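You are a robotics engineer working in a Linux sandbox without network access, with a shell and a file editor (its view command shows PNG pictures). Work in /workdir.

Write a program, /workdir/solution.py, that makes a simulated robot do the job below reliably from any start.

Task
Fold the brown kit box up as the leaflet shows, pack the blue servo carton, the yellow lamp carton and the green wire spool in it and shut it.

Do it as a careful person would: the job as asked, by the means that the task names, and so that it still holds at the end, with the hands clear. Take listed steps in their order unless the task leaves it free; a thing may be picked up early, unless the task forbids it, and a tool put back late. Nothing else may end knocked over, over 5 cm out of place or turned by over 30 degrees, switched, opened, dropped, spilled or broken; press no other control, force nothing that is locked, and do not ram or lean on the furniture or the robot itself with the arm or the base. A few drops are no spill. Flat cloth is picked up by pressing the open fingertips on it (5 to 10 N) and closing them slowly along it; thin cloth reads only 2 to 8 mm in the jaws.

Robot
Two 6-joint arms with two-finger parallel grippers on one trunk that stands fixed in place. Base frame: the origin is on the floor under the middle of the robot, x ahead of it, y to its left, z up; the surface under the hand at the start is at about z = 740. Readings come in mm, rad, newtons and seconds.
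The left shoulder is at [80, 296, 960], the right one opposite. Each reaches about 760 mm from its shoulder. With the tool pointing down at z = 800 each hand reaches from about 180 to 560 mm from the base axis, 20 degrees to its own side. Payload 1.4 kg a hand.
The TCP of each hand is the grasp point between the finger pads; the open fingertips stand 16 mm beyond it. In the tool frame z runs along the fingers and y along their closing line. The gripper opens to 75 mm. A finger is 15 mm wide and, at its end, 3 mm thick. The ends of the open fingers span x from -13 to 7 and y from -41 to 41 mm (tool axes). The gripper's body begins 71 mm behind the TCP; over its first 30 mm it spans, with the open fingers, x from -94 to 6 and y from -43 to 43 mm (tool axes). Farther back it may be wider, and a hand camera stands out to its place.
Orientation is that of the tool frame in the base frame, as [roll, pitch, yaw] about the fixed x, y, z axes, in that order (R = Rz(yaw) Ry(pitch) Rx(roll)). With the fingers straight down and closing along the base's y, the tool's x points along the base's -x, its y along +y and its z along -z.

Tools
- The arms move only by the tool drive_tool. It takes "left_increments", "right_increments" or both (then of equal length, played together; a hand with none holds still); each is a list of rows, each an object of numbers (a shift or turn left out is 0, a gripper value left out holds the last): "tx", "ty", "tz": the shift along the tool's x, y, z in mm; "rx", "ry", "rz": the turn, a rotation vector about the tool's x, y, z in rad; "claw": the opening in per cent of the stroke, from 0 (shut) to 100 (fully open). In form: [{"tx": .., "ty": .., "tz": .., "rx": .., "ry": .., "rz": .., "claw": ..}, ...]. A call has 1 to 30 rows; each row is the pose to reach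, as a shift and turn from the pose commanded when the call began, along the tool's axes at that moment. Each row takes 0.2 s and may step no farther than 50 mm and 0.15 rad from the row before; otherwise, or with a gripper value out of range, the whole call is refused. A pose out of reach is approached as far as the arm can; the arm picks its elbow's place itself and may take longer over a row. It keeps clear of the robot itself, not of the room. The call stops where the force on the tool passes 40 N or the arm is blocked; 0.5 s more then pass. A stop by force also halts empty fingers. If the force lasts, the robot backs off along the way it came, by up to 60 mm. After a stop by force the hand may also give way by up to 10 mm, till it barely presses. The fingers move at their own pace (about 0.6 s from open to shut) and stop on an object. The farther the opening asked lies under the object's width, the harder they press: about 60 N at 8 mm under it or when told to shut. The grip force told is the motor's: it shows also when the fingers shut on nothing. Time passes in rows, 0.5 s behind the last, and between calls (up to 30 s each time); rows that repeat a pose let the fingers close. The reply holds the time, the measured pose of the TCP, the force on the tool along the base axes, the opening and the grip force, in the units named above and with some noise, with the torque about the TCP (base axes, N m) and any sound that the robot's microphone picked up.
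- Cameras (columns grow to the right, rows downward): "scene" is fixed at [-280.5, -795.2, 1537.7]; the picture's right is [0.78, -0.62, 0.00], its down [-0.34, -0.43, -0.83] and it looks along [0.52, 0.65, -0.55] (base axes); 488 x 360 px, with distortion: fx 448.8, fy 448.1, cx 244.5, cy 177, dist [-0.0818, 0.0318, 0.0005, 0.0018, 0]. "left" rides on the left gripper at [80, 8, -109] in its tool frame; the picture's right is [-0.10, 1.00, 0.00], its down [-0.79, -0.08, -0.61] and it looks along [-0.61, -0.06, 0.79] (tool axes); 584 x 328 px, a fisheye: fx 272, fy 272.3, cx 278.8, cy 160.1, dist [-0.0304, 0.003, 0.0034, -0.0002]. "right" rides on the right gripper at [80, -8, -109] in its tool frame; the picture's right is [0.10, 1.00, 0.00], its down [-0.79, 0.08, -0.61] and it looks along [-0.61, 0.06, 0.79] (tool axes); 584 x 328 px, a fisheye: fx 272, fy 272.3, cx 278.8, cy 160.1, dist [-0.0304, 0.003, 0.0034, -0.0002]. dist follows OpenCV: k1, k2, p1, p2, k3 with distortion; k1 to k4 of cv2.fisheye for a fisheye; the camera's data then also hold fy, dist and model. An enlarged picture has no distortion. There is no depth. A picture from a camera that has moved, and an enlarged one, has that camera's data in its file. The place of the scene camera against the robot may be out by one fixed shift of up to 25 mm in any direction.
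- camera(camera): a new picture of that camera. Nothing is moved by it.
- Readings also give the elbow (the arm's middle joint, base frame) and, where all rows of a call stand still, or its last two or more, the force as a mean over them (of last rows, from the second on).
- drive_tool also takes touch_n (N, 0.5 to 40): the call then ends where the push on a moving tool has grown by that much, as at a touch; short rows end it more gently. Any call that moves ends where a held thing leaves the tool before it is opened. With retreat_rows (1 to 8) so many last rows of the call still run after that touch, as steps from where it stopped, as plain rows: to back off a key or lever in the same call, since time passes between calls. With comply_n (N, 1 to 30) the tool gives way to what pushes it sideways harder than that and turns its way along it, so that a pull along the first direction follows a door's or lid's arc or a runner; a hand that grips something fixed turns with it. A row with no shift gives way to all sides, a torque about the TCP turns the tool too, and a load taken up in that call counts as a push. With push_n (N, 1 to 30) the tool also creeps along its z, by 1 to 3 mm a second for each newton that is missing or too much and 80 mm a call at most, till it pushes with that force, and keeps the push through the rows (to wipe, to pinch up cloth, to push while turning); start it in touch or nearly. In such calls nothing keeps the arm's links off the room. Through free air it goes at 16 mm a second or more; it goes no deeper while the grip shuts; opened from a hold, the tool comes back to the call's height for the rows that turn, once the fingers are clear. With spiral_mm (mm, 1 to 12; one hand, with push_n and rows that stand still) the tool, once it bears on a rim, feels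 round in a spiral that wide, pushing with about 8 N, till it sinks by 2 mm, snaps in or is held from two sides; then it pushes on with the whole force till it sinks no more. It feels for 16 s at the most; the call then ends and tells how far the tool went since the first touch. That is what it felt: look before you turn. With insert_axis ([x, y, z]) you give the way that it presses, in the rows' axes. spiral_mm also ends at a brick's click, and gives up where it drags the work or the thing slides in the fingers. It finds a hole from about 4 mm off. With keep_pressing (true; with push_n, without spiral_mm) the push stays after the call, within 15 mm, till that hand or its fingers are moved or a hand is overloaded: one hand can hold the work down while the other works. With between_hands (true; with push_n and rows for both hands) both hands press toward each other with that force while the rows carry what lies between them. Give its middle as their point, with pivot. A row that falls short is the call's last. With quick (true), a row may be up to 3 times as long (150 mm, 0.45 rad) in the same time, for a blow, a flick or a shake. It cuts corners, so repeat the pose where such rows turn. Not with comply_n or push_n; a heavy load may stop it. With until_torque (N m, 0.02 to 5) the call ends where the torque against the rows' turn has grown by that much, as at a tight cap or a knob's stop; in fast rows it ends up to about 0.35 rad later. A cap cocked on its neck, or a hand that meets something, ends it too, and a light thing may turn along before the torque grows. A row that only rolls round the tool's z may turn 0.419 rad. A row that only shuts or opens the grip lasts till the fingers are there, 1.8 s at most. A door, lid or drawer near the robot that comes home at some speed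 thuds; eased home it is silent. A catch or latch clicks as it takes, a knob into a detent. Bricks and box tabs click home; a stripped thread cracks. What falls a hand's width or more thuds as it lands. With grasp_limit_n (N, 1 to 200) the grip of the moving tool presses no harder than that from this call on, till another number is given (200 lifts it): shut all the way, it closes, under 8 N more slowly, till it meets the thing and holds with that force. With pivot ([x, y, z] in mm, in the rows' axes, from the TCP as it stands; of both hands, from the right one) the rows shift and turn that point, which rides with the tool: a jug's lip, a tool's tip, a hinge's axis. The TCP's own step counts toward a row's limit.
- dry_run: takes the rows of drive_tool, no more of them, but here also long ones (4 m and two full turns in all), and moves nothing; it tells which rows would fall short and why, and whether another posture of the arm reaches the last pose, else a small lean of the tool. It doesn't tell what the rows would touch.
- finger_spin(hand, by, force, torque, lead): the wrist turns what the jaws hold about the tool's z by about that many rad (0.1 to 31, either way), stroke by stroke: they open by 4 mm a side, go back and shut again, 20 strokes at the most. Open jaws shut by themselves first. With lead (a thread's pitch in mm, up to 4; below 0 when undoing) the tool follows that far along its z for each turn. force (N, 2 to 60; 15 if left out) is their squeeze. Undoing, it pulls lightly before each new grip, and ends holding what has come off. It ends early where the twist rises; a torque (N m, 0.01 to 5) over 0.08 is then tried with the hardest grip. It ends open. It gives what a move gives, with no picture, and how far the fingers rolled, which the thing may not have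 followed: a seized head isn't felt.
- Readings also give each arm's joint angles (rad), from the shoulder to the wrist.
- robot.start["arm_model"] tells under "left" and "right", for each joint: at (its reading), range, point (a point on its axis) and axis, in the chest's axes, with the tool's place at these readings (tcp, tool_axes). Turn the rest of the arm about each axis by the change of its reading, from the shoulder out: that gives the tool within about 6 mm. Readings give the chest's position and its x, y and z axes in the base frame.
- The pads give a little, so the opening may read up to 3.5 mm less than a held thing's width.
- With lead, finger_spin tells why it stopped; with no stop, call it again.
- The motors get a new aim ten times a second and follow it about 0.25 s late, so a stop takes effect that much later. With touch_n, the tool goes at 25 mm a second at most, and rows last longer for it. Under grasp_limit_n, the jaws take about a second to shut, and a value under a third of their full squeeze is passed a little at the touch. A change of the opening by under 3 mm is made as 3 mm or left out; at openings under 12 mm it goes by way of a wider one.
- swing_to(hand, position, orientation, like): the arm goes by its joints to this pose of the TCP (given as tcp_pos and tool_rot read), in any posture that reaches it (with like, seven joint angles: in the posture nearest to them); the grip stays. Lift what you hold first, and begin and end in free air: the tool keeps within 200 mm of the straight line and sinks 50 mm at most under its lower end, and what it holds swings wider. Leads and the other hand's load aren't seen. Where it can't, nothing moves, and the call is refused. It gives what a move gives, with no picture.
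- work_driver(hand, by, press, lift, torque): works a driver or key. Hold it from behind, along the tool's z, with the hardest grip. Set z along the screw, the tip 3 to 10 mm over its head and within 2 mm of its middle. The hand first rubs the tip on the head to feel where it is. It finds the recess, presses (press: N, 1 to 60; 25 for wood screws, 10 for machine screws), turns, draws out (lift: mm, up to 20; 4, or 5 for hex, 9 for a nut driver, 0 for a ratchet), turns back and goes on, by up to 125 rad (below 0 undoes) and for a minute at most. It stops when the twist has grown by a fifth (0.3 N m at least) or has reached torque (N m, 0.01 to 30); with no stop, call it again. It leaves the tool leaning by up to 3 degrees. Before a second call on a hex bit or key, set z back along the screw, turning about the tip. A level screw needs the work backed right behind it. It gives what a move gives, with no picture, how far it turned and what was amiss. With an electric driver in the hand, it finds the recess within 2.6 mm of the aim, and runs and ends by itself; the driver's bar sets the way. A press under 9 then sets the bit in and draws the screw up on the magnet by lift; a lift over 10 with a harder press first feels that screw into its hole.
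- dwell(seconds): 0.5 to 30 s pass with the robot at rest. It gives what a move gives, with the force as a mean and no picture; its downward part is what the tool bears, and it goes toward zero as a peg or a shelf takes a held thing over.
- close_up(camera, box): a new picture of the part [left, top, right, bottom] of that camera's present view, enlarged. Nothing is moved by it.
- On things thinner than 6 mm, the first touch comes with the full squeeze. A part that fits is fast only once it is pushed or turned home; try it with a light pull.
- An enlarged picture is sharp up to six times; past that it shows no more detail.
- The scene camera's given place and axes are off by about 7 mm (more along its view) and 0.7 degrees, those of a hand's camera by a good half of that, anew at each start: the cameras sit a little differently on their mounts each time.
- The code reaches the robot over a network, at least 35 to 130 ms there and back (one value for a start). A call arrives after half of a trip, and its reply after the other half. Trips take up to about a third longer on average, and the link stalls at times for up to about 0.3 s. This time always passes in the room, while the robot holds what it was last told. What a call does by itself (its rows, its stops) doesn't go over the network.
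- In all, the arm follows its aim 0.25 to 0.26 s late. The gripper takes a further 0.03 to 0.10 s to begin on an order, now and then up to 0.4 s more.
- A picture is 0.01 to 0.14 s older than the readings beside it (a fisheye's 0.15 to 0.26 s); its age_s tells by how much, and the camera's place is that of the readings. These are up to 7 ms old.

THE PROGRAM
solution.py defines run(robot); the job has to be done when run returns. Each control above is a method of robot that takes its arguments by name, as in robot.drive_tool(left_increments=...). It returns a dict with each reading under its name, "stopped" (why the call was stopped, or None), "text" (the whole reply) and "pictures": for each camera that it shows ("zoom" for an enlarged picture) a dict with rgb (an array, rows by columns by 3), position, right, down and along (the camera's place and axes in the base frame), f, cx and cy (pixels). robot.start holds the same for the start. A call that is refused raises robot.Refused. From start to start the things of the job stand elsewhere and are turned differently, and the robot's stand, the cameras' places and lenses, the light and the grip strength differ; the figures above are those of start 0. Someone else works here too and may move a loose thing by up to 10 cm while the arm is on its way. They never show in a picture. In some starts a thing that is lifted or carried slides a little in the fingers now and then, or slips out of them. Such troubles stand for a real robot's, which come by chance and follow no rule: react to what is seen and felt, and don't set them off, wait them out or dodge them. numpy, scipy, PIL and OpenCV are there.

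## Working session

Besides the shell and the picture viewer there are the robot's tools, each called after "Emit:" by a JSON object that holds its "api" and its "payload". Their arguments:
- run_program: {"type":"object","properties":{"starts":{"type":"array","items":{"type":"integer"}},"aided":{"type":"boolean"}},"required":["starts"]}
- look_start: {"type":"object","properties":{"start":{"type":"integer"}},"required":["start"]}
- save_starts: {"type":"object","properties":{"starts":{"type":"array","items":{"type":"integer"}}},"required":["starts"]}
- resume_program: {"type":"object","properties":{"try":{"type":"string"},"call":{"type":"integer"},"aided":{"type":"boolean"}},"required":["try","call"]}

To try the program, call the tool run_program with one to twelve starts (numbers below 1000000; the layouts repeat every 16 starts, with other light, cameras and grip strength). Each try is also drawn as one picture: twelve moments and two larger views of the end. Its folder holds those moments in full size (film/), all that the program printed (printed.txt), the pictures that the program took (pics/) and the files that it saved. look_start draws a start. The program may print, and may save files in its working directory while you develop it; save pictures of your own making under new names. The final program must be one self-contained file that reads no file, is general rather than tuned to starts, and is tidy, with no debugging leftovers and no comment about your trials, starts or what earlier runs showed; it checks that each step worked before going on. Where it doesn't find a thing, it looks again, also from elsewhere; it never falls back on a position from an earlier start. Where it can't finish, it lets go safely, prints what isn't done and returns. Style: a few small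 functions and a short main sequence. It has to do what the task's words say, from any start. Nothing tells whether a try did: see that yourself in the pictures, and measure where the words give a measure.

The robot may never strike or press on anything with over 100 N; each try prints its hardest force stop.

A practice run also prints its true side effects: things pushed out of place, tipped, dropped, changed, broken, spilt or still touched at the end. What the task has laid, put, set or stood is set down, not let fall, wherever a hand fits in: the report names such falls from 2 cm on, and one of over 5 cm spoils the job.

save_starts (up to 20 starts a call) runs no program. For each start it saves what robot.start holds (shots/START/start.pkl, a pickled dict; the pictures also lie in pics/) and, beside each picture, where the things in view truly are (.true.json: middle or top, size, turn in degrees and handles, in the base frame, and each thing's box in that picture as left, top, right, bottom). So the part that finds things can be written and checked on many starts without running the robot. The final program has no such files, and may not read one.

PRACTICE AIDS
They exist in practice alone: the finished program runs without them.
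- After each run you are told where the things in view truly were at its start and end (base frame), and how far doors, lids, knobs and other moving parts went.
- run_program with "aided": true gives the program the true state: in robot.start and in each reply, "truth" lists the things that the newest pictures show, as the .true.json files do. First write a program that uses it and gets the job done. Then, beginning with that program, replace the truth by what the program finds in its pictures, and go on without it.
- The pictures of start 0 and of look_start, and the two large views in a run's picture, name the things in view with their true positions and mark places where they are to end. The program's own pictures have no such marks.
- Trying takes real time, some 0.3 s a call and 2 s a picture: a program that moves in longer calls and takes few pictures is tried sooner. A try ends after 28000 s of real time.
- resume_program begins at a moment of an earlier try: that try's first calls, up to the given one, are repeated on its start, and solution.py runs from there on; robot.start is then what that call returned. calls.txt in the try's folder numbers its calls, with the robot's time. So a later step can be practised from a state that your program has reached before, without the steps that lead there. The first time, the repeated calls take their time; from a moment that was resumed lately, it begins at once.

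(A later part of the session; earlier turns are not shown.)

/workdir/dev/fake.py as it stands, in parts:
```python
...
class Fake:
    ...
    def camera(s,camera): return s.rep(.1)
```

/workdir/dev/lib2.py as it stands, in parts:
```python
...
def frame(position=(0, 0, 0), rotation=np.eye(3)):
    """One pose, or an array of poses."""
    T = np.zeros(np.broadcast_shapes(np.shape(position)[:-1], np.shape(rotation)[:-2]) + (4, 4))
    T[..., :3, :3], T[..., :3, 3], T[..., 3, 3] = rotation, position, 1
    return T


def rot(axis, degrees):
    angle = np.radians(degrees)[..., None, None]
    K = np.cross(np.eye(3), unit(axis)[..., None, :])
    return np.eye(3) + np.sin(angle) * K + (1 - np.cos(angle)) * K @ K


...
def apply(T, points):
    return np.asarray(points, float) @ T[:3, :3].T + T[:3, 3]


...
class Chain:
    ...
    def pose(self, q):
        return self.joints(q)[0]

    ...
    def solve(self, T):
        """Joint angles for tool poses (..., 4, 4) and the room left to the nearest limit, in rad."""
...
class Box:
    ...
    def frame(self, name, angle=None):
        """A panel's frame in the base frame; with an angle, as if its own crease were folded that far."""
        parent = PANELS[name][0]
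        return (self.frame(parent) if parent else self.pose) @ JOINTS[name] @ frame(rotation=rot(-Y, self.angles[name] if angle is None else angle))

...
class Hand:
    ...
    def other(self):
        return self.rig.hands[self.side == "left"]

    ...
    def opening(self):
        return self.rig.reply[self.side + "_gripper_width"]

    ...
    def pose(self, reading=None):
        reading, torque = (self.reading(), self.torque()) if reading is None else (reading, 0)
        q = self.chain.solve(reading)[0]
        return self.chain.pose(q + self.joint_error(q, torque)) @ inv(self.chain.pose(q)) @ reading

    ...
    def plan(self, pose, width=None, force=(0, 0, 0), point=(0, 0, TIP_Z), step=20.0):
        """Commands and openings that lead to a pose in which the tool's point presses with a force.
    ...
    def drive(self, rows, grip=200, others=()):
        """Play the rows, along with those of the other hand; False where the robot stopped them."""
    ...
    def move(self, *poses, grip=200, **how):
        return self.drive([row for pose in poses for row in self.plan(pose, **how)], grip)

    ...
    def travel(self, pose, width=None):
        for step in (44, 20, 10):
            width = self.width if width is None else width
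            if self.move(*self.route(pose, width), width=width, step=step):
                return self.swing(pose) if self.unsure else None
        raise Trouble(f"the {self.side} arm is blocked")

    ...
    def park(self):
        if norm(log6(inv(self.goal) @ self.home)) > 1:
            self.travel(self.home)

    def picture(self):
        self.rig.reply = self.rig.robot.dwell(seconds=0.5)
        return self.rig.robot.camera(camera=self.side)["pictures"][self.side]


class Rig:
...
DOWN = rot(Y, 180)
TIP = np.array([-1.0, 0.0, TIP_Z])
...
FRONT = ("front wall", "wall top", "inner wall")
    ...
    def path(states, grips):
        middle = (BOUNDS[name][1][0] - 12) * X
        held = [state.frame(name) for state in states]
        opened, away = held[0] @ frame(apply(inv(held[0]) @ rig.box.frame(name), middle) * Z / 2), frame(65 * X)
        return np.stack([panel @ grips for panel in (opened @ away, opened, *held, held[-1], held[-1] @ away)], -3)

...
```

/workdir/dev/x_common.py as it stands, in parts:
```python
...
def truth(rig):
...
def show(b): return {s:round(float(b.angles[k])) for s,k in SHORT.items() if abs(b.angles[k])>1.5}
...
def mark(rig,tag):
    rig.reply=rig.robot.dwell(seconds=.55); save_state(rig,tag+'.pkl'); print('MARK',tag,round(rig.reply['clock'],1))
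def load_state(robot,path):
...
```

```bash
cd /workdir/dev; cat p6_fold.py
```

```text
# ---------------------------------------------------------------- folding

DOWN = rot(Y, 180)
TIP = np.array([-1.0, 0.0, TIP_Z])
HOLD_N = 17.0
FRONT = ("front wall", "wall top", "inner wall")


def set_of(peak):
    """The angle that a crease springs back to."""
    return 0.6 * np.maximum(peak - 13, 0)


def low_corner(turns):
    """The tool's x of the fingertips' lower corner."""
    return -1 - 7 * np.sign(turns[..., 2, 0].round(3))


def pry(rig, name):
    """One finger holds the card down, the other takes a flap's edge, and the hand tilts."""
    box, flat, tabs = rig.box, Box(rig.box.pose).frame(name), name == "inner wall"
    edge = apply(inv(flat) @ box.frame(name), (BOUNDS[name][1][0] - 3 * tabs, 0, -CARD / 2))
    back = min(70.5 - edge[0], 32)
    wide, narrow = 75, edge[0] + back
    along, lean, side, tilt = grid(np.linspace(-1, 1, 7) * (20 if tabs else 58), np.arange(-36, 37, 6), (1, -1), (42, 35, 28, 21))
    turns = rot(X, lean) @ rot(Z, 90 * side) @ DOWN

    def tips(width):
        return np.c_[low_corner(turns), side * (width / 2 + 1.5), 0 * side + TIP_Z]

    def poses(width, slope, height=0):
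        return flat @ frame((-back, 0, CARD / 2 + height) + np.multiply.outer(along, Y), rot(-Y, slope) @ turns) @ frame(-tips(width))

    hover = max(edge[2], 0) + 45
    lying = ["table", name, *(panel for panel in PANELS if box.frame(panel)[2, 2] > 0.7)]
    hand, n = rig.choose(np.stack([poses(wide, -2, hover), poses(wide, -2), poses(narrow, tilt)], 1), wide,
                         [box, box, box.folded({name: 60})], lying, abs(lean) / 70 + abs(along) / 400 + (42 - tilt) / 50)
    hand.approach(poses(wide, -2, hover)[n], wide)
    flat = Box(rig.box.pose).frame(name)
    press, grip, tip = -19 * Z, 12 if edge[2] < 1.5 else 8, tips(narrow)[n]
    between = tip * (1, 0.5 if edge[2] < 1.5 else 0.8, 1)
    rows = hand.plan(poses(wide, -2, hover)[n]) + hand.plan(poses(wide, -2, 8)[n]) + hand.plan(poses(wide, -2)[n], step=8)
    rows += hand.plan(hand.goal, force=press, point=between) + hand.plan(poses(narrow, -2)[n], narrow, press, between)
    hand.drive(rows + hand.plan(hand.goal, 0, press, between)[-1:] * 2, grip)
    trace(hand, 'squeezed')
    hand.move(poses(narrow - 4, tilt)[n], force=press, point=tip, step=35, grip=grip)
    trace(hand, 'tilted')
    rows = hand.plan(poses(wide, tilt)[n], wide, press / 4, tip)
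    hand.drive(rows + hand.plan(poses(wide, tilt / 2, 25)[n]) + hand.plan(poses(wide, -2, 75)[n], step=30))
    observe(hand)
    print('pry', name, hand.side, 'along', along[n], 'lean', lean[n], 'side', side[n], 'tilt', tilt[n], '->', show(rig.box))


def pinches(rig, name):
    """Tool poses in a panel's frame that take it by its faces, and how awkward each is."""
    (low, high), random = BOUNDS[name], rig.random
    tips = random.uniform((max(6, high[0] - 45), low[1] + 10, 0), (high[0] - 19, high[1] - 10, 0), (1500, 3))
    lean, side = random.uniform(-60, 60, len(tips)), random.choice((0, 180), len(tips))
    turns = rot(Z, lean) @ rot(Y, -90) @ rot(Z, side + 90)
    return frame(tips, turns) @ frame(-TIP), abs(lean) / 150 + (tips[:, 0] - high[0] + 45) / 150


def carry(rig, name, plans, press=3):
    """Pinch a raised panel and lead it through the states of one of the plans; each plan comes with its cost."""
    (grips, awkward), options = pinches(rig, name), []

    def path(states, grips):
        middle = (BOUNDS[name][1][0] - 12) * X
        held = [state.frame(name) for state in states]
        opened, away = held[0] @ frame(apply(inv(held[0]) @ rig.box.frame(name), middle) * Z / 2), frame(65 * X)
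        return np.stack([panel @ grips for panel in (opened @ away, opened, *held, held[-1], held[-1] @ away)], -3)

    for states, cost in plans:
        widths, boxes = (50, 50, *[3] * len(states), 30, 30), (rig.box, rig.box, *states, states[-1], states[-1])
        for hand in rig.hands:
            found, ease = hand.shortlist(path(states, grips), widths, boxes, [name], awkward)
            options += [(ease[0] - awkward[found[0]] - cost, hand, states, grips[found[0]])] if len(found) else []
    if not options:
        raise OutOfReach(f"the {name} is out of reach")
    merit, hand, states, grip = max(options, key=lambda option: option[0])
    planned = rig.box.pose
    hand.approach(path(states, grip)[0], 50)
    states = [Box(state.pose @ inv(planned) @ rig.box.pose, state.angles) for state in states]
    poses = path(states, grip)
    print('carry', name, hand.side, round(merit, 2), apply(grip, TIP), grip[:3, 2], [show(s).get(''.join(w[0] for w in name.split())) for s in states])
    hand.move(*poses[:2])
    hand.drive(hand.plan(poses[2], 20) + hand.plan(poses[2], 0)[-1:] * 3)
    trace(hand, 'pinched')
    hand.move(*poses[2:-2], force=-press * Z)
    trace(hand, 'carried')
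    hand.drive(hand.plan(poses[-2], 30) * 2 + hand.plan(poses[-1]))
    rig.box = states[-1]
    observe(hand)
    print('->', show(rig.box), rig.box.pose[:2, 3], np.degrees(np.arctan2(*rig.box.pose[1::-1, 0])).round())


def slide(rig, name, pose):
    """Take the box by a raised wall and slide it to a pose."""
    box, way, plans = rig.box, log6(inv(rig.box.pose) @ pose), []
    for angle in box.angles[name] + np.arange(0, 37, 12):
        states = [Box(box.pose @ exp6(k * way), {**box.angles, name: angle}) for k in np.linspace(0, 1, 4)]
        plans.append(([*states, Box(pose, box.angles)], abs(angle - box.angles[name]) / 100))
    carry(rig, name, plans)


def leanings(tilts):
    """Turns of the tool in which the fingers lean from straight down in all directions."""
    tilt, heading, roll = grid(tilts, np.arange(0, 360, 30), np.arange(0, 360, 30))
    keep = (tilt > 0) | (heading == 0)
    return (rot(rot(Z, heading) @ X, tilt) @ rot(Z, roll) @ DOWN)[keep]


def team(rig, stages, touched, cost):
    """Choose a hand and a path through the stages, and a pose in which the other hand holds the base down meanwhile."""
    boxes, poses, widths, _ = zip(stages[0], *stages)
    paths = np.stack([frame(55 * Z) @ poses[0], *poses[1:]], 1)
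    spots = apply(rig.box.pose, rig.random.uniform((-60, -55, CARD + 2), (60, 55, CARD + 2), (2000, 3)))
    holds = frame(spots[:, None] + np.outer((70, 0), Z), rig.random.choice(leanings((0, 12, 24, 36)), (len(spots), 1))) @ frame(-TIP)
    price, options = 2 + 2 * holds[:, 1, 2, 2], []
    for hand in rig.hands:
        works, ease = hand.shortlist(paths, widths, boxes, touched, cost)
        helps, steady = hand.other.shortlist(holds, 0, boxes[:1] + boxes[-2:-1], ["base", "table"], rig.random.uniform(0, 0.6, len(holds)))
        theirs = hand.other.chain.balls(holds[helps, 1], 0)
        for n, own in list(zip(works, ease))[:60:1 + len(works) // 30] if len(helps) else ():
            balls = np.array([hand.chain.balls(*step) for step in zip(paths[n], widths)])
            merit = np.minimum(np.minimum(steady, own), (gap(balls[:, None], theirs).min(0) - 20) / 25)
            k = np.argmax(np.where(merit > 0, merit - price[helps], -9))
            options += [(merit[k] - price[helps[k]] - cost[n], hand, paths[n], holds[helps[k], 1])] * int(merit[k] > 0)
    if not options:
        raise OutOfReach("the work is out of reach of two hands")
    print('team', round(max(o[0] for o in options), 2))
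    return max(options, key=lambda option: option[0])[1:]


def take_places(hand, path, hold):
    """The other hand holds the base down and this one goes to its start; gives the rest of the path as the box now stands."""
    helper, rig = hand.other, hand.rig
    path = inv(rig.box.pose) @ path
    if gap(hand.chain.balls(hand.goal, hand.width), helper.chain.balls(frame(np.outer((0, 70), Z)) @ hold, 0)).min() < 40:
        hand.park()
    helper.travel(frame(70 * Z) @ hold, 0)
    helper.drive(helper.plan(frame(12 * Z) @ hold) + helper.plan(frame(-2 * Z) @ hold, step=8) + helper.plan(helper.goal, force=-HOLD_N * Z, point=TIP))
    print('hold', helper.side, apply(inv(rig.box.pose) @ helper.pose(), (6, 0, TIP_Z)), (inv(rig.box.pose) @ helper.pose())[:3, 2].round(2).tolist())
    hand.travel(rig.box.pose @ path[0], 0)
    observe(hand)
    path = rig.box.pose @ path
    hand.move(path[0], frame(10 * Z) @ path[1])
    print('work', hand.side, (inv(rig.box.pose) @ path[1])[:3, [0, 2, 3]].T.round(2).tolist())
    return hand, path[1:]


def bend(hand, poses, stages, most):
    """Follow the poses against the card's spring, adding force up to the most where the hand falls short.

    The other hand holds against the push."""
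    helper, extra = hand.other, np.zeros(3)
    anchor = apply(helper.pose(), TIP)
    for pose, (_, _, width, force) in zip(poses, stages):
        for _ in range(2):
            rows = hand.plan(frame((apply(helper.pose(), TIP) - anchor) * (1, 1, 0)) @ pose, width, force + extra, TIP, step=15)
            holding = helper.plan(helper.goal, force=-(force + extra) * (0.7, 0.7, 0) - HOLD_N * Z, point=TIP)
            if not hand.drive(rows, others=holding) and "held thing" not in (hand.rig.reply["stopped"] or ""):
                return
            lag = apply(hand.goal, TIP) - apply(hand.pose(), TIP)
            trace(hand, f'{force @ rig_axes(hand)} {extra @ rig_axes(hand)} lag{lag @ rig_axes(hand)} {(apply(helper.pose(), TIP) - anchor) @ rig_axes(hand)}')
            extra = extra + 0.5 * hand.shortfall(TIP)
            extra *= min(1, most / (norm(extra) + 1e-9))
            if norm(lag) < 6 or norm(extra) > 0.99 * most:
                break


def touching(box, name, spot, turns):
    """Poses with these turns in which the shut fingers, their tip led toward a spot of a panel, first touch its outer face.

    Also gives how near the fingers then come to the panel 20 mm or more above the spot."""
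    z = np.arange(TIP_Z, -45, -1.5)
    x, y = np.interp(z, *FINGER_SLOPE) + 1.8 * (z > 15), 0.95 + np.interp(z, *FINGER_THICKNESS)
    points = np.vstack([np.c_[a + 0 * z, s * b, z] for a, b in ((FINGER_EDGE_X, y), (x, y / 2 + 1.5)) for s in (1, -1)])
    panel, (low, high) = box.frame(name), BOUNDS[name]
    local = (*spot, 0) + (points - TIP) @ np.swapaxes(turns, -1, -2) @ panel[:3, :3]
    depth = np.where(((local[..., :2] > low[:2]) & (local[..., :2] < high[:2])).all(-1), local[..., 2], -50)
    back = depth.max(-1).clip(0)
    poses = frame(apply(panel, (*spot, 0) - np.multiply.outer(back + CARD / 2, Z)), turns) @ frame(-TIP)
    return poses, back - np.where((local - (*spot, 0)) @ panel[2, :3] > 20, depth, -50).max(-1)


def push(rig, name, peak):
    """Push a side or an ear round with the shut fingers, so far that it springs back to square."""
    ear, rest, stages = "ear" in name, rig.box.angles[name], []
    turns = rig.box.pose[:3, :3] @ leanings((0, 10, 20, 30))
    spot = (40, -9 * np.sign(rig.box.frame(name)[2, 1])) if ear else (38, 0)
    for angle in (rest - 20, *np.linspace(rest + 20, peak - 12, int((peak - rest) / 25)), peak):
        box, strain = rig.box.folded({name: angle}), np.clip(angle - max(rest, set_of(angle)), 0, None)
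        spring = box.frame(name)[:3, 2] * (0.03 * strain if ear else 0.11 * strain + 0.7 * max(angle - 136, 0))
        stages.append((box.folded({name: max(angle, rest)}), touching(box, name, spot, turns)[0], 0, spring))
    cost = 2 * norm(turns[:, :, 2] - unit(rig.box.frame(name, 45)[:3, 2] * (1, 1, 0) - 1.8 * Z), axis=1)
    if ear:
        cost = cost / 2 + sum(4 - touching(rig.box.folded({name: angle}), name, spot, turns)[1].clip(0, 4) for angle in (0, 25)) / 3
    hand, path = take_places(*team(rig, stages, [name, PANELS[name][0]], cost))
    bend(hand, path, stages, 3)
    rig.reply = rig.robot.dwell(seconds=3 if ear else 6 if peak > 120 else 0.5)
    trace(hand, 'held')
    back, helper = [pose for pose, (box, *_) in zip(path, stages) if box.angles[name] > 60][::-1], hand.other
    hand.drive([row for pose in (*back, frame(60 * Z) @ back[-1]) for row in hand.plan(pose)],
               others=helper.plan(helper.goal, force=-HOLD_N * Z, point=TIP))
    helper.move(helper.goal, frame(70 * Z) @ helper.goal)
    observe(hand)
    print('->', show(rig.box))


# Creases of the front wall, the wall top and the inner wall; where the leading fingertip is, from the front wall's crease
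# toward the lid and upward; the fingers' tilt and opening; the push toward the lid and upward.
RAISE = (((0, 26, 2), (-112, 7), 42, 0, (0, 0)), ((0, 26, 2), (-84, 8), 42, 0, (0, 0)),
         ((8, 40, 6), (-68, 26), 44, 0, (1.5, 0.7)), ((18, 45, 8), (-57, 47), 46, 0, (2, 1)),
         ((35, 47, 8), (-38, 63), 50, 25, (2, 1)), ((52, 48, 8), (-15, 70), 54, 50, (1.5, 0)),
         ((66, 52, 9), (3, 70), 55, 46, (1.5, -1.8)), ((75, 54, 9), (12, 70), 54, 44, (2, -2.5)),
         ((83, 54, 9), (19, 69), 52, 42, (3.5, -3)), ((90, 54, 9), (25, 67), 50, 41, (5, -4)), ((90, 54, 9), (26, 65), 48, 40, (4, -6)))
WRAP = (((90, 60, 10), (28, 62), 42, 40, (0, -6)), ((90, 74, 12), (35, 54), 28, 42, (-1, -8)),
        ((90, 86, 20), (38, 42), 15, 41, (-1, -9)), ((90, 90, 36), (35, 31), 7, 37, (-1, -9)),
        ((90, 90, 50), (31, 24), 3, 32, (0, -9)), ((90, 90, 64), (24, 18), 0, 25, (0, -9)),
        ((90, 90, 78), (16, 14), 0, 17, (0, -6)), ((90, 90, 90), (3, 12), 0, 0, (0, -3)))


def roll_front(rig):
    """Push the front wall up, roll its top over the ears and squeeze the inner wall down into its slots."""
    along, lean, side = grid((-15, 0, 15), np.arange(-32, 33, 4), (1, -1))
    stages = []
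    for angles, (y, z), tilt, width, force in RAISE + WRAP:
        turns = rot(X, tilt) @ rot(Y, lean) @ rot(Z, 90 + 90 * side) @ DOWN
        tips = np.c_[low_corner(turns), -side * (width / 2 + 3 * (sum(angles) < 170)), 0 * side + TIP_Z]
        poses = rig.box.pose @ frame((0, y - 81.5, z) + np.multiply.outer(along, X), turns) @ frame(-tips)
        stages.append((rig.box.folded(dict(zip(FRONT, angles))), poses, width, rig.box.pose[:3, :3] @ (0, *force)))
    hand, path = take_places(*team(rig, stages, ["table", *FRONT, "right front ear", "left front ear"], abs(lean) / 80 + abs(along) / 100))
    bend(hand, path[:-1], stages, 6)
    seat_tabs(hand, path)


def seat_tabs(hand, path):
    rig = hand.rig
    rig.path = path; rig.worker = hand.side; mark(rig, 'wrapped')
    for grip, down in ((14, 6), (20, 6), (20, 22), (30, 22)):
        hand.drive(hand.plan(path[-1], 0, -down * Z, TIP) + hand.plan(path[-1], 0, -down * Z, TIP) * 6, grip)
        trace(hand, f'squeezed {grip} {down} {rig.reply[hand.side + "_gripper_force"]} {apply(inv(rig.box.pose) @ hand.pose(), TIP)} {[TRUE[n] for n in FRONT]}')
    hand.drive(hand.plan(path[-1], 30) * 2 + hand.plan(frame(90 * Z) @ path[-1]))
    hand.other.move(hand.other.goal, frame(70 * Z) @ hand.other.goal)
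    observe(hand)
    print('->', show(rig.box))


def fold_up(rig, name, least):
    """Fold a side or an ear so far that it springs back to square."""
    for _ in range(10):
        if rig.box.angles[name] >= least:
            return
        if "ear" in name or rig.box.angles[name] > 35:
            push(rig, name, 160 if "ear" in name else 147)
        else:
            pry(rig, name)
    raise Trouble(f"the {name} does not stay folded")
```

```bash
cd /workdir/dev; cat x_common.py x16.py mk.sh call.sh last.sh; cat p2_cam.py p3_tmp.py; ./call.sh 048
```

```text
import pickle, time, os
np.set_printoptions(precision=1,suppress=True,linewidth=200)
LOG=[]; TRUE={}; TRACE=[]
def truth(rig):
    r=rig.reply
    for t in r.get('truth',[]):
        n=t['name'][14:] or 'base'
        if t['name'].startswith('brown kit box') and n in PANELS:
            if 'moves' in t: TRUE[n]=t['now']
            if n=='base': TRUE['pose']=frame([t['centre'][0],t['centre'][1],740],rot(Z,t['yaw']))
    b=Box(TRUE['pose'],{k:v for k,v in TRUE.items() if k!='pose'})
    pts=[(apply(inv(b.pose)@b.frame(n),(BOUNDS[n][0]+BOUNDS[n][1])/2),t['centre']) for t in r.get('truth',[]) for n in [t['name'][14:]] if t['name'].startswith('brown kit box') and n in ('lid','lid flap','inner wall','front wall','back wall') and 'centre' in t]
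    num=den=0
    for p,c in pts:
        d=apply(inv(b.pose),c); num+=p[0]*d[1]-p[1]*d[0]; den+=p[:2]@p[:2]
    b.pose=b.pose@frame(rotation=rot(Z,np.degrees(num/(den+100**2))))
    return b
SHORT={''.join(w[0] for w in k.split()):k for k in PANELS}
def show(b): return {s:round(float(b.angles[k])) for s,k in SHORT.items() if abs(b.angles[k])>1.5}
def rig_axes(h): return h.rig.box.pose[:3,:3]
def trace(h,tag):
    r=h.rig.reply
    TRACE.append(dict(tag=tag,side=h.side,reply={k:v for k,v in r.items() if k!='pictures'},box=h.rig.box.pose,hands=[dict(command=g.command,goal=g.goal,load=g.load,lead=g.lead,pose=g.pose(),reading=g.reading(),width=g.width) for g in h.rig.hands]))
    if 'truth' in r: print('  ',tag,f"w{h.opening():.0f}"*(h.opening()>1),(r['stopped'] or '')[:30],' '.join(f'{k}{v}' for k,v in show(truth(h.rig)).items() if abs(v-h.rig.box.angles[SHORT[k]])>1.5))
def true_observe(hand):
    rig=hand.rig; pic=hand.picture(); t=truth(rig); old=rig.box
    rig.box=Box(rig.shift@t.pose,t.angles)
    LOG.append(dict(side=hand.side,pic=pic,pose=hand.pose(),mount=hand.mount,true=(rig.box.pose,rig.box.angles),prior=(old.pose,old.angles),balls=[h.chain.balls(h.pose(),h.opening()) for h in rig.hands]))
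if 'observe' not in globals(): observe=true_observe
def save_state(rig,name='state.pkl'):
    pickle.dump(([{k:v for k,v in h.__dict__.items() if k not in('rig','chain')} for h in rig.hands],(rig.box.pose,rig.box.angles),[h.chain.__dict__ for h in rig.hands],{k:v for k,v in rig.__dict__.items() if k not in('robot','hands','box','reply')},TRUE),open(name,'wb'))
def mark(rig,tag):
    rig.reply=rig.robot.dwell(seconds=.55); save_state(rig,tag+'.pkl'); print('MARK',tag,round(rig.reply['clock'],1))
def load_state(robot,path):
    ds,B,cs,*rest=pickle.load(open('/workdir/runs/'+path,'rb')); rig=Rig.__new__(Rig); rig.robot=robot; rig.hands=[]; rig.random=np.random.default_rng(0)
    rig.reply=robot.dwell(seconds=.5)
    for d,c in zip(ds,cs):
        h=Hand.__new__(Hand); h.load=np.zeros(6); h.width=75.; h.unsure=False; h.__dict__.update(d); h.rig=rig; h.chain=Chain.__new__(Chain); h.chain.__dict__.update(c); rig.hands.append(h)
        h.__dict__.pop('reply',None); h.home=h.pointing((250,-400*h.chain.sign,1000),0,0)
    if rest: rig.__dict__.update(rest[0]); TRUE.update(rest[1]); rig.box=Box(*B)
    else: rig.box=Box(B); rig.shift=B@inv(truth(rig).pose)
    RIG[:]=[rig]; return rig
RIG=[]
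def run(robot):
    try: main(Spy(robot))
    except Trouble as e: print('TROUBLE',e)
    finally:
        pickle.dump(LOG,open('log.pkl','wb')); pickle.dump(TRACE,open('trace.pkl','wb'))
        if RIG: mark(RIG[0],'end')
class Spy:
    """prints what the robot says beyond its readings"""
    def __init__(s,robot): s.r=robot; s.start=robot.start; s.Refused=robot.Refused
    def __getattr__(s,name):
        f=getattr(s.r,name)
        def g(**k):
            r=f(**k)
            if name in('drive_tool','swing_to'):
                odd=[l for l in r['text'].split('\n') if l.strip() and not l.startswith(('clock','left_','right_','chest','truth','stops so far')) and 'joints allow' not in l]
                if odd: print('  SAYS',r['clock'],' | '.join(odd)[:260])
            return r
        return g
def main(robot):
    rig=load_state(robot,'046_start2/nudged.pkl')
    roll_front(rig); mark(rig,'rolled')
#!/bin/sh
cd /workdir/dev; cat p1_geom.py p2_cam.py p3_box.py p4_hand.py $(ls p5_*.py 2>/dev/null) p6_fold.py $(ls p7_*.py 2>/dev/null) > lib2.py; cat lib2.py x_common.py $1 > ../solution.py; python3 -m py_compile ../solution.py
#!/bin/sh
# call.sh RUN : call numbers of the marks
d=$(ls -d /workdir/runs/$1_*); grep MARK $d/printed.txt | while read a tag t; do echo $(basename $d) $tag $(awk -v t=$t '($2-t)^2<0.03{print $1}' $d/calls.txt | head -1); done
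#!/bin/sh
cd /workdir/runs; cat $(ls -d [0-9]* | tail -1)/printed.txt | cut -c1-${2:-170} | head -${1:-70}


# ---------------------------------------------------------------- pictures

def camera_pose(picture):
    axes = np.transpose([picture["right"], picture["down"], picture["along"]])
    return frame(picture["position"], Rotation.from_matrix(axes).as_matrix())


def project(picture, points):
    """Pixels of points given in the camera's frame."""
    x, y, z = np.moveaxis(points, -1, 0)
    model, k = picture.get("model"), picture.get("dist")
    if model == "fisheye":
        r = np.hypot(x, y) + 1e-9
        t = np.arctan2(r, z)
        scale = np.where(t < 1.5, t * np.polyval([*k[::-1], 1], t * t), 50.0) / r
        a, b = x * scale, y * scale
    else:
        a, b = x / np.maximum(z, 1e-3), y / np.maximum(z, 1e-3)
        if model == "radial":
            r2 = np.minimum(a * a + b * b, 1.0)
            g = 1 + r2 * (k[0] + r2 * (k[1] + r2 * k[4]))
            a, b = (a * g + 2 * k[2] * a * b + k[3] * (r2 + 2 * a * a),
                    b * g + k[2] * (r2 + 2 * b * b) + 2 * k[3] * a * b)
    return np.stack([picture["f"] * a + picture["cx"], picture.get("fy", picture["f"]) * b + picture["cy"]], -1)


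def sample(image, pixels):
    return map_coordinates(image, [pixels[..., 1], pixels[..., 0]], order=1, mode="nearest")


def inside_picture(picture, pixels, margin=2):
    height, width = picture["rgb"].shape[:2]
    return ((pixels >= margin) & (pixels <= (width - 1 - margin, height - 1 - margin))).all(-1)


def edge_normals(picture, points, along, outward):
    """Pixels of edge points (camera's frame) and the edges' outward normals in the picture."""
    pixels = project(picture, points)
    tangent = unit(project(picture, points + 0.3 * along) - pixels)
    normal = tangent[:, ::-1] * (-1, 1)
    side = ((project(picture, points + 0.3 * outward) - pixels) * normal).sum(1)
    return pixels, normal * np.where(side < 0, -1, 1)[:, None]


def steepest_fall(image, pixels, normal, reach):
    """Where the image falls most steeply along each normal, and by how much."""
    steps = np.arange(-reach - 1.5, reach + 1.51, 0.5)
    line = pixels[:, None] + steps[:, None] * normal[:, None]
    across = normal[:, None, ::-1] * (-1, 1)
    profile = sum(sample(image, line + k * across) for k in (-1, 0, 1)) / 3
    fall = profile[:, :-4] - profile[:, 4:]
    best = np.argmax(fall[:, 1:-1], 1) + 1
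    a, b, c = (fall[np.arange(len(best)), best + k] for k in (-1, 0, 1))
    shift = steps[best + 2] + 0.5 * np.clip(0.5 * (a - c) / np.minimum(a - 2 * b + c, -1e-6), -1, 1)
    return pixels + shift[:, None] * normal, b


def robust_fit(residual, x, spread, scale, rounds=4):
    """Gauss-Newton with outliers weighed down; x is counted in units of its spread, with a prior at zero."""
    for _ in range(rounds):
        r = residual(x * spread)
        J = np.transpose([(residual((x + 0.01 * e) * spread) - r) / 0.01 for e in np.eye(len(x))])
        w = 1 / (scale * (1 + (r / scale) ** 2)) ** 2
        H = J.T @ (w[:, None] * J) + np.eye(len(x))
        x = x - np.linalg.solve(H, J.T @ (w * r) + x)
    return x, H


# ---------------------------------------------------------------- the fingers in their own camera

TIP_Z, FINGER_EDGE_X = 16.0, 6.2
FINGER_SLOPE = ((-35, -25, -15, -5, 5, 14), (-45.0, -37.85, -31.35, -24.95, -18.2, -9.8))
FINGER_THICKNESS = ((-45, -32, -20, -9, -2, 5, 14), (20.3, 14.9, 9.8, 6.0, 4.9, 3.65, 2.05))


def finger_outline(opening):
    """Points of both fingers' silhouettes in the tool frame, with the directions along and out of them."""
    half, rows = opening / 2 + 0.95, []
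    for z in np.arange(13, -35, -1.5):
        x, next_x = np.interp([z, z - 1], *FINGER_SLOPE)
        rows.append([(x, half, z), (next_x - x, 0, -1), -Y])
    for z in np.arange(13, -45, -1.5):
        y, next_y = np.interp([z, z - 1], *FINGER_THICKNESS)
        rows.append([(FINGER_EDGE_X, half + y, z), (0, next_y - y, -1), Y])
    rows += [[(FINGER_EDGE_X - 0.4, half + y, TIP_Z - 0.4), Y, X + Z] for y in (1.0, 1.2, 1.4, 1.6)]
    return np.swapaxes(np.vstack([rows, np.array(rows) * (1, -1, 1)]), 0, 1)


def fit_mount(picture, mount, opening):
    """The hand camera's pose in the tool frame, from the fingers' outline; and the share of it that fits."""
    points, along, outward = finger_outline(opening)
    dark = -picture["rgb"].mean(-1)
    zoom = picture["f"] / 272
    spread, x = np.array([4, 4, 4, 0.006, 0.006, 0.006]), np.zeros(6)
    for reach in zoom * np.array([20, 13, 8, 5, 3, 2, 1.5]):
        T = inv(mount @ exp6(x * spread))
        pixels, normal = edge_normals(picture, apply(T, points), along @ T[:3, :3].T, outward @ T[:3, :3].T)
        edges, fall = steepest_fall(dark, pixels, normal, reach)
        seen = (fall > 8) & inside_picture(picture, edges)

        def residual(v):
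            return ((project(picture, apply(inv(mount @ exp6(v)), points)) - edges) * normal).sum(1)[seen]

        x, _ = robust_fit(residual, x, spread, max(0.4 * zoom, reach / 5))
    return mount @ exp6(x * spread), np.sum(abs(residual(x * spread)) < 0.6 * zoom) / len(points)

HALF=np.array([(0,322.7),(70.4,322.7),(82,283),(87.4,283),(87.4,276.2),(126.8,260.8),(126.8,180.8),(120.4,167.4),(112.4,154.4),(103.7,144.2),(95.3,138.5),(87.4,136.1),(87.4,130.3),(91.4,130.3),(91.4,78.5),(94.8,78.5),(94.8,134.2),(127.4,134.2),(137.5,114.1),(137.5,78.5),(139.5,78.5),(139.5,-78.5),(137.6,-78.5),(137.6,-117.7),(127.6,-137.8),(95.1,-137.8),(95.1,-78.5),(92.2,-78.5),(92.2,-129.5),(89,-129.5),(85.9,-182.1),(67,-182.1),(65,-185.2),(35,-185.2),(33,-182.1),(0,-182.1)])
SLOT=np.array([(32,-72.2),(32,-76.5),(68.5,-76.5),(68.5,-72.2),(32,-72.2)])
def flat_samples(step=4):
    P=[];N=[]
    for line in (HALF,SLOT):
        for a,b in zip(line[:-1],line[1:]):
            L=np.linalg.norm(b-a); d=(b-a)/L; n=np.array([-d[1],d[0]])
            if L>=6:
                for t in np.linspace(2.5,L-2.5,max(1,int(L/step))):
                    q=a+d*t
                    for s in (1,-1):
                        P.append([s*q[0],q[1],3]); N.append([s*n[0],n[1],0])
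    return np.array(P),np.array(N)
def brownness(rgb):
    f=rgb.astype('f4'); lum=f.mean(-1)
    k=min(np.percentile((f[...,0]/(f[...,2]+1))[lum>=np.percentile(lum,60)],5),1.25)
    return f[...,0]-k*f[...,2], lum
def fit_flat(p,Tc,rngs=(30,20,12,8,5,3,2,2)):
    P,N=flat_samples(); A=np.cross(N,Z); F,L=brownness(p['rgb']); zoom=p['f']/272
    spread=np.array([15,15,15,.05,.05,.05]); x=np.zeros(6)
    for rng in zoom*np.array(rngs):
        T=inv(Tc@exp6(x*spread))
        px,n=edge_normals(p,apply(T,P),A@T[:3,:3].T,N@T[:3,:3].T)
        e,fall=steepest_fall(F,px,n,rng)
        ok=(fall>8)&inside_picture(p,px)&inside_picture(p,e)&(sample(L,e+5*n)>.6*sample(L,e-3*n))
        res=lambda v: ((project(p,apply(inv(Tc@exp6(v)),P))-e)*n).sum(1)[ok]
        x,H=robust_fit(res,x,spread,max(.4*zoom,rng/6))
    r=res(x*spread)
    return Tc@exp6(x*spread),(ok.sum(),(abs(r)<.8*zoom).sum())
048_start2 wrapped 476
048_start2 end 481
```

View /workdir/start0/pics/000_scene.png

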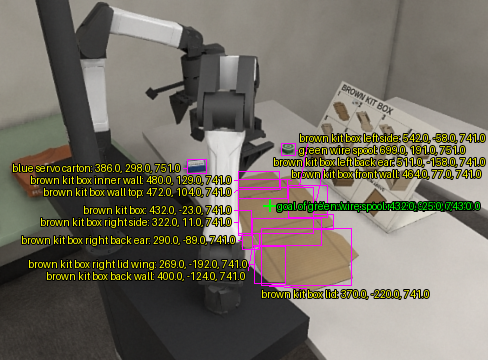

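```bash
cd /workdir; dev/last.sh 60 200; ls runs/048_start2 runs/048_start2/film; tail -8 runs/048_start2/calls.txt
```

```text
team 0.35
hold right [ 4.2 37.5  2.6] [-0.09, -0.18, -0.98]
work left [[0.88, 0.31, -0.35], [-0.47, 0.59, -0.66], [2.21, -207.07, 17.58]]
   [0. 0. 0.] [0. 0. 0.] lag[-2.1 -1.8  1.8] [0. 0. 0.]   
   [0. 0. 0.] [ 0.2 -0.6  0.6] lag[-0.1  0.  -0.2] [-0.   0.   0.1]   
   [0.  1.5 0.7] [ 0.2 -0.5  0.6] lag[ 0.2 -1.5 -3. ] [ 1.1 -0.1 -0.1]   fw5 wt40 iw9
   [0. 2. 1.] [-0.1 -0.3 -0. ] lag[0.4 0.1 1.6] [ 1.3 -0.2 -0. ]   fw16 wt44 iw10
   [0. 2. 1.] [ 0.2 -0.7  0.5] lag[0.4 0.4 0.2] [ 1.2 -0.2  0. ] w25  fw36 wt46 iw10
   [0.  1.5 0. ] [ 0.3 -0.7  0.5] lag[ 3.3  2.1 -3.1] [ 1.2  0.1 -0.2] w50  fw43 wt58 iw14
   [ 0.   1.5 -1.8] [ 0.1  0.1 -0.1] lag[ 2.9  1.4 -0.7] [ 1.3 -0.1 -0.2] w46  fw53 wt68 iw15
   [ 0.   2.  -2.5] [ 0.2  0.3 -0.2] lag[3.1 2.6 0.3] [ 1.5 -0.1 -0.2] w44  fw59 wt69 iw15
   [ 0.   3.5 -3. ] [ 0.4  0.6 -0.2] lag[ 2.1 -1.2 -0.8] [ 1.3 -0.6 -0.1] w41  fw76 wt60 iw12 lfe88
   [ 0.  5. -4.] [0.8 0.  0.2] lag[-2.1 -5.6 -0. ] [ 1.6 -0.4 -0.2] w41  fw91 wt52 iw9 rfe92 lfe94
   [ 0.  4. -6.] [ 1.4 -1.5  1.2] lag[-5.1 -4.6  2.9] [ 1.  -0.1  0.1] w41  fw90 wt59 iw11 rfe92 lfe94
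   [ 0.  4. -6.] [ 1.8 -2.9  2.2] lag[-5.9 -4.2  3.1] [ 1.  -0.   0.1] w41  fw90 wt59 iw11 rfe92 lfe94
   [ 0.  0. -6.] [ 1.9 -4.1  3. ] lag[-5.   7.5  4.7] [-0.4  1.8  0.2] w41  fw79 wt77 iw14 rfe91 lfe88
   [ 0.  0. -6.] [ 0.7 -2.2  1.7] lag[-6.8  5.4  7. ] [-0.4  1.4  0.4] w41  fw82 wt78 iw14 rfe91 lfe92
   [-0. -1. -8.] [-0.1 -1.1  1.3] lag[-6.8 10.3  9.7] [-0.4  1.6  0.1] w41  fw86 wt94 iw16 rs90 rfe92 ls91 lfe92
   [-0. -1. -8.] [-0.5 -0.3  1.4] lag[-7.6 10.3 10. ] [0.7 0.9 0.1] w41  fw86 wt94 iw16 rs90 rfe92 ls91 lfe92
   [-0. -1. -9.] [-1.   0.6  1.4] lag[-2.7  1.6  6.2] [ 0.7 -0.4  0.2] w41  fw87 wt94 iw24 rs91 rfe91 ls91 lfe92
   [-0. -1. -9.] [-0.5  0.2  2.6] lag[-1.9  1.4  5.8] [0.4 0.6 0. ] w41  fw87 wt94 iw24 rs91 rfe91 ls91 lfe91
   [-0. -1. -9.] [-0.1 -0.2  3.8] lag[-3.5  1.2  1.5] [0.3 0.1 0.2] w36  fw87 wt92 iw38 rs91 rfe91 ls91 lfe91
   [ 0.  0. -9.] [-0.3 -0.1  3.7] lag[-3.8  0.3  3.3] [0.4 0.3 0. ] w31  fw88 wt92 iw52 rs91 ls91 lfe90
   [ 0.  0. -9.] [-0.4 -0.2  4. ] lag[-3.2  1.1  4.2] [ 0.4  0.9 -0.1] w23  fw89 wt97 iw62 rs90 ls90 lfe90
   [ 0.  0. -6.] [-0.4 -0.3  4.7] lag[-2.5  0.5 -0.2] [ 0.4  0.3 -0.1] w18  fw90 wt80 iw86 rs89 ls89 lfe90
MARK wrapped 846.5
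   squeezed 14 6 10.8 [ -4.2 -74.2  18.1] [90.2, 79.6, 85.5] w17  fw89 wt80 iw87 rs88 ls88 lfe90
   squeezed 20 6 16.1 [ -4.3 -74.7  17.9] [88.8, 80.2, 86.7] w16  fw89 wt78 iw91 rs88 ls88 lfe90
   squeezed 20 22 16.4 [ -4.6 -72.6  19.2] [88.9, 77.7, 90.6] w16  fw89 wt77 iw92 rs88 ls88 lfe90
   squeezed 30 22 26.6 [ -4.8 -76.2  18.5] [88.8, 77.1, 91.9] w9  fw90 wt70 iw109 rs88 ls88 lfe90
MARK end 856.8
Traceback (most recent call last):
  File "solution.py", line 848, in run
    try: main(Spy(robot))
         ~~~~^^^^^^^^^^^^
  File "solution.py", line 867, in main
    roll_front(rig); mark(rig,'rolled')
    ~~~~~~~~~~^^^^^
  File "solution.py", line 778, in roll_front
    seat_tabs(hand, path)
    ~~~~~~~~~^^^^^^^^^^^^
  File "solution.py", line 787, in seat_tabs
    hand.drive(hand.plan(path[-1], 30) * 2 + hand.plan(frame(90 * Z) @ path[-1]))
    ~~~~~~~~~~^^^^^^^^^^^^^^^^^^^^^^^^^^^^^^^^^^^^^^^^^^^^^^^^^^^^^^^^^^^^^^^^^^^
  File "solution.py", line 435, in drive
    self.rig.reply = self.rig.robot.drive_tool(**call, grasp_limit_n=grip)
                     ~~~~~~~~~~~~~~~~~~~~~~~~~^^^^^^^^^^^^^^^^^^^^^^^^^^^^
  File "solution.py", line 859, in g
    r=f(**k)
Refused: row 7 steps farther than a row can; nothing moved
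runs/048_start2:
calls.txt
end.pkl
film
film.png
log.pkl
pics
printed.txt
solution.py
trace.pkl
wrapped.pkl

runs/048_start2/film:
00_798s.png
01_798s.png
02_798s.png
03_840s.png
04_840s.png
05_840s.png
06_840s.png
07_840s.png
08_840s.png
09_857s.png
10_857s.png
11_857s.png
474 843.8 s drive_tool
475 845.3 s drive_tool
476 846.5 s dwell
477 848.8 s drive_tool
478 850.8 s drive_tool
479 853.4 s drive_tool
480 855.4 s drive_tool
481 856.8 s dwell
```

```bash
cd /workdir/dev; cat > x18.py <<'E'
def st(hand,tag):
    rig=hand.rig; b=truth(rig); a=[TRUE[n] for n in FRONT]
    tab=apply(inv(b.pose)@b.frame('inner wall'),(48.8,0,0))
    print(tag,'w%.1f F%.0f'%(hand.opening(),rig.reply[hand.side+'_gripper_force']),a,'tab y%.1f z%.1f'%(tab[1]+81.5,tab[2]),apply(inv(rig.box.pose) @ hand.pose(), TIP),rig.reply['stopped'])
def main(robot):
    rig=load_state(robot,'048_start2/wrapped.pkl')
    hand=rig.hands[rig.worker=='right']; p=rig.path[-1]
    print([ (t['name'],{k:v for k,v in t.items() if k not in('name','box','centre','size')}) for t in rig.reply['truth'] if 'inner' in t['name']])
    for grip,down in ((30,6),(30,6),(35,6),(35,6),(42,6),(42,22),(32,22),(26,22),(22,22),(18,22),(14,22),(10,22)):
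        rows=hand.plan(p,0,-down*Z,TIP)
        hand.drive(rows+rows[-1:]*6,grip); st(hand,f'{grip} {down}')
        if grip==42 and down==6:
            hand.other.picture(); hand.picture()
    rows=hand.plan(p,30); hand.drive(rows+rows[-1:]*3); st(hand,'open')
E
./mk.sh x18.py
```

```text
(no output)
```

Emit:
{"api": "resume_program", "payload": {"try": "048_start2", "call": 476, "aided": true}}

```text
start 2: the program ran to its end; ended at 879 s after 19 calls; force stops 0; side effects: kit box is still touched; picture: runs/049_start2/film.png
truly, at the start (base frame, mm): brown kit box middle [414.0, -106.0, 741.0], turned -162.0 degrees; blue servo carton middle [397.0, 198.0, 751.0], turned -97.0 degrees; brown kit box inside top [414.0, -108.0, 743.0], turned -162.0 degrees; yellow lamp carton middle [583.0, 174.0, 750.0], turned 151.0 degrees; green wire spool middle [484.0, 276.0, 751.0], turned 77.0 degrees; brown kit box right front ear middle [271.0, -38.0, 741.0], turned to -0.0 degrees (shut 90.0, open 0.0); brown kit box right side middle [303.0, -141.0, 741.0], turned to 0.0 degrees (shut 90.0, open 0.0); brown kit box front wall middle [382.0, -5.0, 741.0], turned to -0.0 degrees (shut 90.0, open 0.0); brown kit box wall top middle [374.0, 21.0, 741.0], turned to -0.0 degrees (shut 90.0, open 0.0); brown kit box inner wall middle [366.0, 47.0, 741.0], turned to 0.0 degrees (shut 90.0, open 0.0); brown kit box right back ear middle [335.0, -241.0, 741.0], turned to 0.0 degrees (shut 90.0, open 0.0); brown kit box back wall middle [446.0, -207.0, 741.0], turned to -0.0 degrees (shut 90.0, open 0.0); brown kit box left front ear middle [492.0, 31.0, 741.0], turned to -0.0 degrees (shut 90.0, open 0.0); brown kit box left side middle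 [524.0, -71.0, 741.0], turned to 0.0 degrees (shut 90.0, open 0.0); brown kit box right lid wing middle [376.0, -338.0, 741.0], turned to 0.0 degrees (shut 90.0, open 0.0); brown kit box left back ear middle [556.0, -172.0, 741.0], turned to 0.0 degrees (shut 90.0, open 0.0)
truly, at the end (base frame, mm): brown kit box middle [421.0, -67.0, 741.0], turned 177.0 degrees; blue servo carton middle [397.0, 198.0, 751.0], turned -97.0 degrees; brown kit box inside top [421.0, -69.0, 743.0], turned 177.0 degrees; yellow lamp carton middle [583.0, 174.0, 750.0], turned 151.0 degrees; green wire spool middle [484.0, 276.0, 751.0], turned 77.0 degrees; brown kit box front wall middle [425.0, 15.0, 766.0], turned to 89.5 degrees (shut 90.0, open 0.0); brown kit box inner wall middle [425.0, 8.0, 767.0], turned to 99.2 degrees (shut 90.0, open 0.0); brown kit box wall top middle [425.0, 11.0, 790.0], turned to 79.8 degrees (shut 90.0, open 0.0); brown kit box right front ear middle [362.0, 15.0, 766.0], turned to 89.6 degrees (shut 90.0, open 0.0); brown kit box back wall middle [415.0, -173.0, 741.0], turned to 0.1 degrees (shut 90.0, open 0.0); brown kit box right back ear middle [351.0, -145.0, 766.0], turned to 83.1 degrees (shut 90.0, open 0.0); brown kit box left back ear middle [482.0, -151.0, 766.0], turned to 84.3 degrees (shut 90.0, open 0.0); brown kit box right side middle [329.0, -62.0, 766.0], turned to 88.7 degrees (shut 90.0, open 0.0); brown kit box left side middle [513.0, -72.0, 766.0], turned to 88.7 degrees (shut 90.0, open 0.0); brown kit box lid middle [410.0, -273.0, 742.0], turned to -0.1 degrees (shut 90.0, open 0.0); brown kit box right lid wing middle [305.0, -271.0, 742.0], turned to 0.1 degrees (shut 90.0, open 0.0)
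truly, parts that move: brown kit box right front ear turns from 90 (shut) to 0 (open) degrees: -0 at the start, -0 to 92.4 on the way, 89.6 at the end; brown kit box right side turns from 90 (shut) to 0 (open) degrees: 0 at the start, 0 to 90.6 on the way, 88.7 at the end; brown kit box front wall turns from 90 (shut) to 0 (open) degrees: -0 at the start, -0 to 90.6 on the way, 89.5 at the end; brown kit box wall top turns from 90 (shut) to 0 (open) degrees: -0 at the start, -0 to 96.7 on the way, 79.8 at the end; brown kit box inner wall turns from 90 (shut) to 0 (open) degrees: 0 at the start, 0 to 108.5 on the way, 99.2 at the end; brown kit box right back ear turns from 90 (shut) to 0 (open) degrees: 0 at the start, 0 to 83.2 on the way, 83.1 at the end; brown kit box back wall turns from 90 (shut) to 0 (open) degrees: -0 at the start, -0 to 0.1 on the way, 0.1 at the end; brown kit box left front ear turns from 90 (shut) to 0 (open) degrees: -0 at the start, -0 to 93.9 on the way, 89.6 at the end
[('brown kit box inner wall', {'handles': [[424.0, -2.0, 753.0]], 'moves': 'turns', 'axis': [1.0, -0.05, 0.0], 'pivot': [425.0, 8.0, 791.0], 'now': 85.8, 'shut_open': [90.0, 0.0]})]
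30 6 w8.9 F29 [89.9, 71.6, 108.5] tab y6.5 z2.9 [ -3.4 -77.4  17.9] None
30 6 w8.9 F29 [89.9, 71.7, 108.5] tab y6.4 z2.9 [ -3.5 -77.5  17.7] None
35 6 w8.9 F28 [89.9, 71.7, 108.5] tab y6.4 z2.9 [ -3.5 -77.6  17.6] None
35 6 w8.9 F29 [89.9, 71.7, 108.4] tab y6.5 z2.9 [ -3.5 -77.6  17.6] None
42 6 w8.6 F53 [89.9, 71.8, 108.4] tab y6.4 z2.9 [ -3.5 -77.6  17.7] None
42 22 w8.6 F53 [89.9, 71.8, 108.4] tab y6.4 z2.9 [ -4.5 -77.1  18.2] None
32 22 w8.6 F33 [89.9, 71.8, 108.4] tab y6.4 z2.9 [ -4.  -77.5  17.8] None
26 22 w8.9 F27 [89.9, 72.0, 108.1] tab y6.5 z2.8 [ -4.7 -77.   18.3] None
22 22 w8.9 F22 [89.8, 73.0, 107.2] tab y6.4 z2.7 [ -4.3 -77.2  18. ] None
18 22 w8.9 F22 [89.8, 73.8, 106.4] tab y6.5 z2.6 [ -4.3 -77.2  17.8] None
14 22 w9.2 F17 [89.6, 79.8, 100.6] tab y6.4 z2.0 [ -4.9 -76.6  18. ] None
  SAYS 875.1 heard: click, click
10 22 w9.2 F12 [89.6, 80.3, 100.2] tab y6.4 z1.9 [ -4.8 -76.5  13.3] None
open w30.0 F0 [89.5, 79.8, 99.2] tab y7.6 z2.0 [ -2.  -83.    9.2] None
MARK end 878.7
```

```bash
cd /workdir/dev; ./call.sh 049; cat > x19.py <<'E'
def st(hand,tag):
    rig=hand.rig; b=truth(rig); a=[TRUE[n] for n in FRONT]
    tab=apply(inv(b.pose)@b.frame('inner wall'),(48.8,0,0))
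    print(tag,'w%.1f F%.0f'%(hand.opening(),rig.reply[hand.side+'_gripper_force']),a,'tab y%.1f z%.1f'%(tab[1]+81.5,tab[2]),apply(inv(rig.box.pose) @ hand.pose(), TIP),rig.reply['stopped'])
def main(robot):
    rig=load_state(robot,'049_start2/end.pkl')
    hand=rig.hands[rig.worker=='right']; p=rig.path[-1]
    hand.move(frame(80*Z)@p); hand.other.move(hand.other.goal, frame(70 * Z) @ hand.other.goal)
    observe(hand); st(hand,'free'); print(show(rig.box))
    top=rig.box.pose@frame((0,-75,52),rot(Z,90)@DOWN)@frame(-TIP)
    if hand.chain.solve(top)[1]<0.2: top=rig.box.pose@frame((0,-75,52),rot(Z,-90)@DOWN)@frame(-TIP)
    hand.other.park()
    hand.travel(frame(40*Z)@top,0); hand.move(frame(10*Z)@top); hand.move(top,step=8)
    for f in (5,10,15,20):
        rows=hand.plan(top,0,-f*Z,TIP); hand.drive(rows+rows[-1:]*4); st(hand,f'press {f}')
    hand.move(top,frame(60*Z)@top); observe(hand); st(hand,'free'); print(show(rig.box))
    hand.park(); rig.reply=robot.camera(camera='scene'); st(hand,'parked');  print(show(truth(rig)))
    mark(rig,'front')
E
./mk.sh x19.py
```

```text
049_start2 end 495
```

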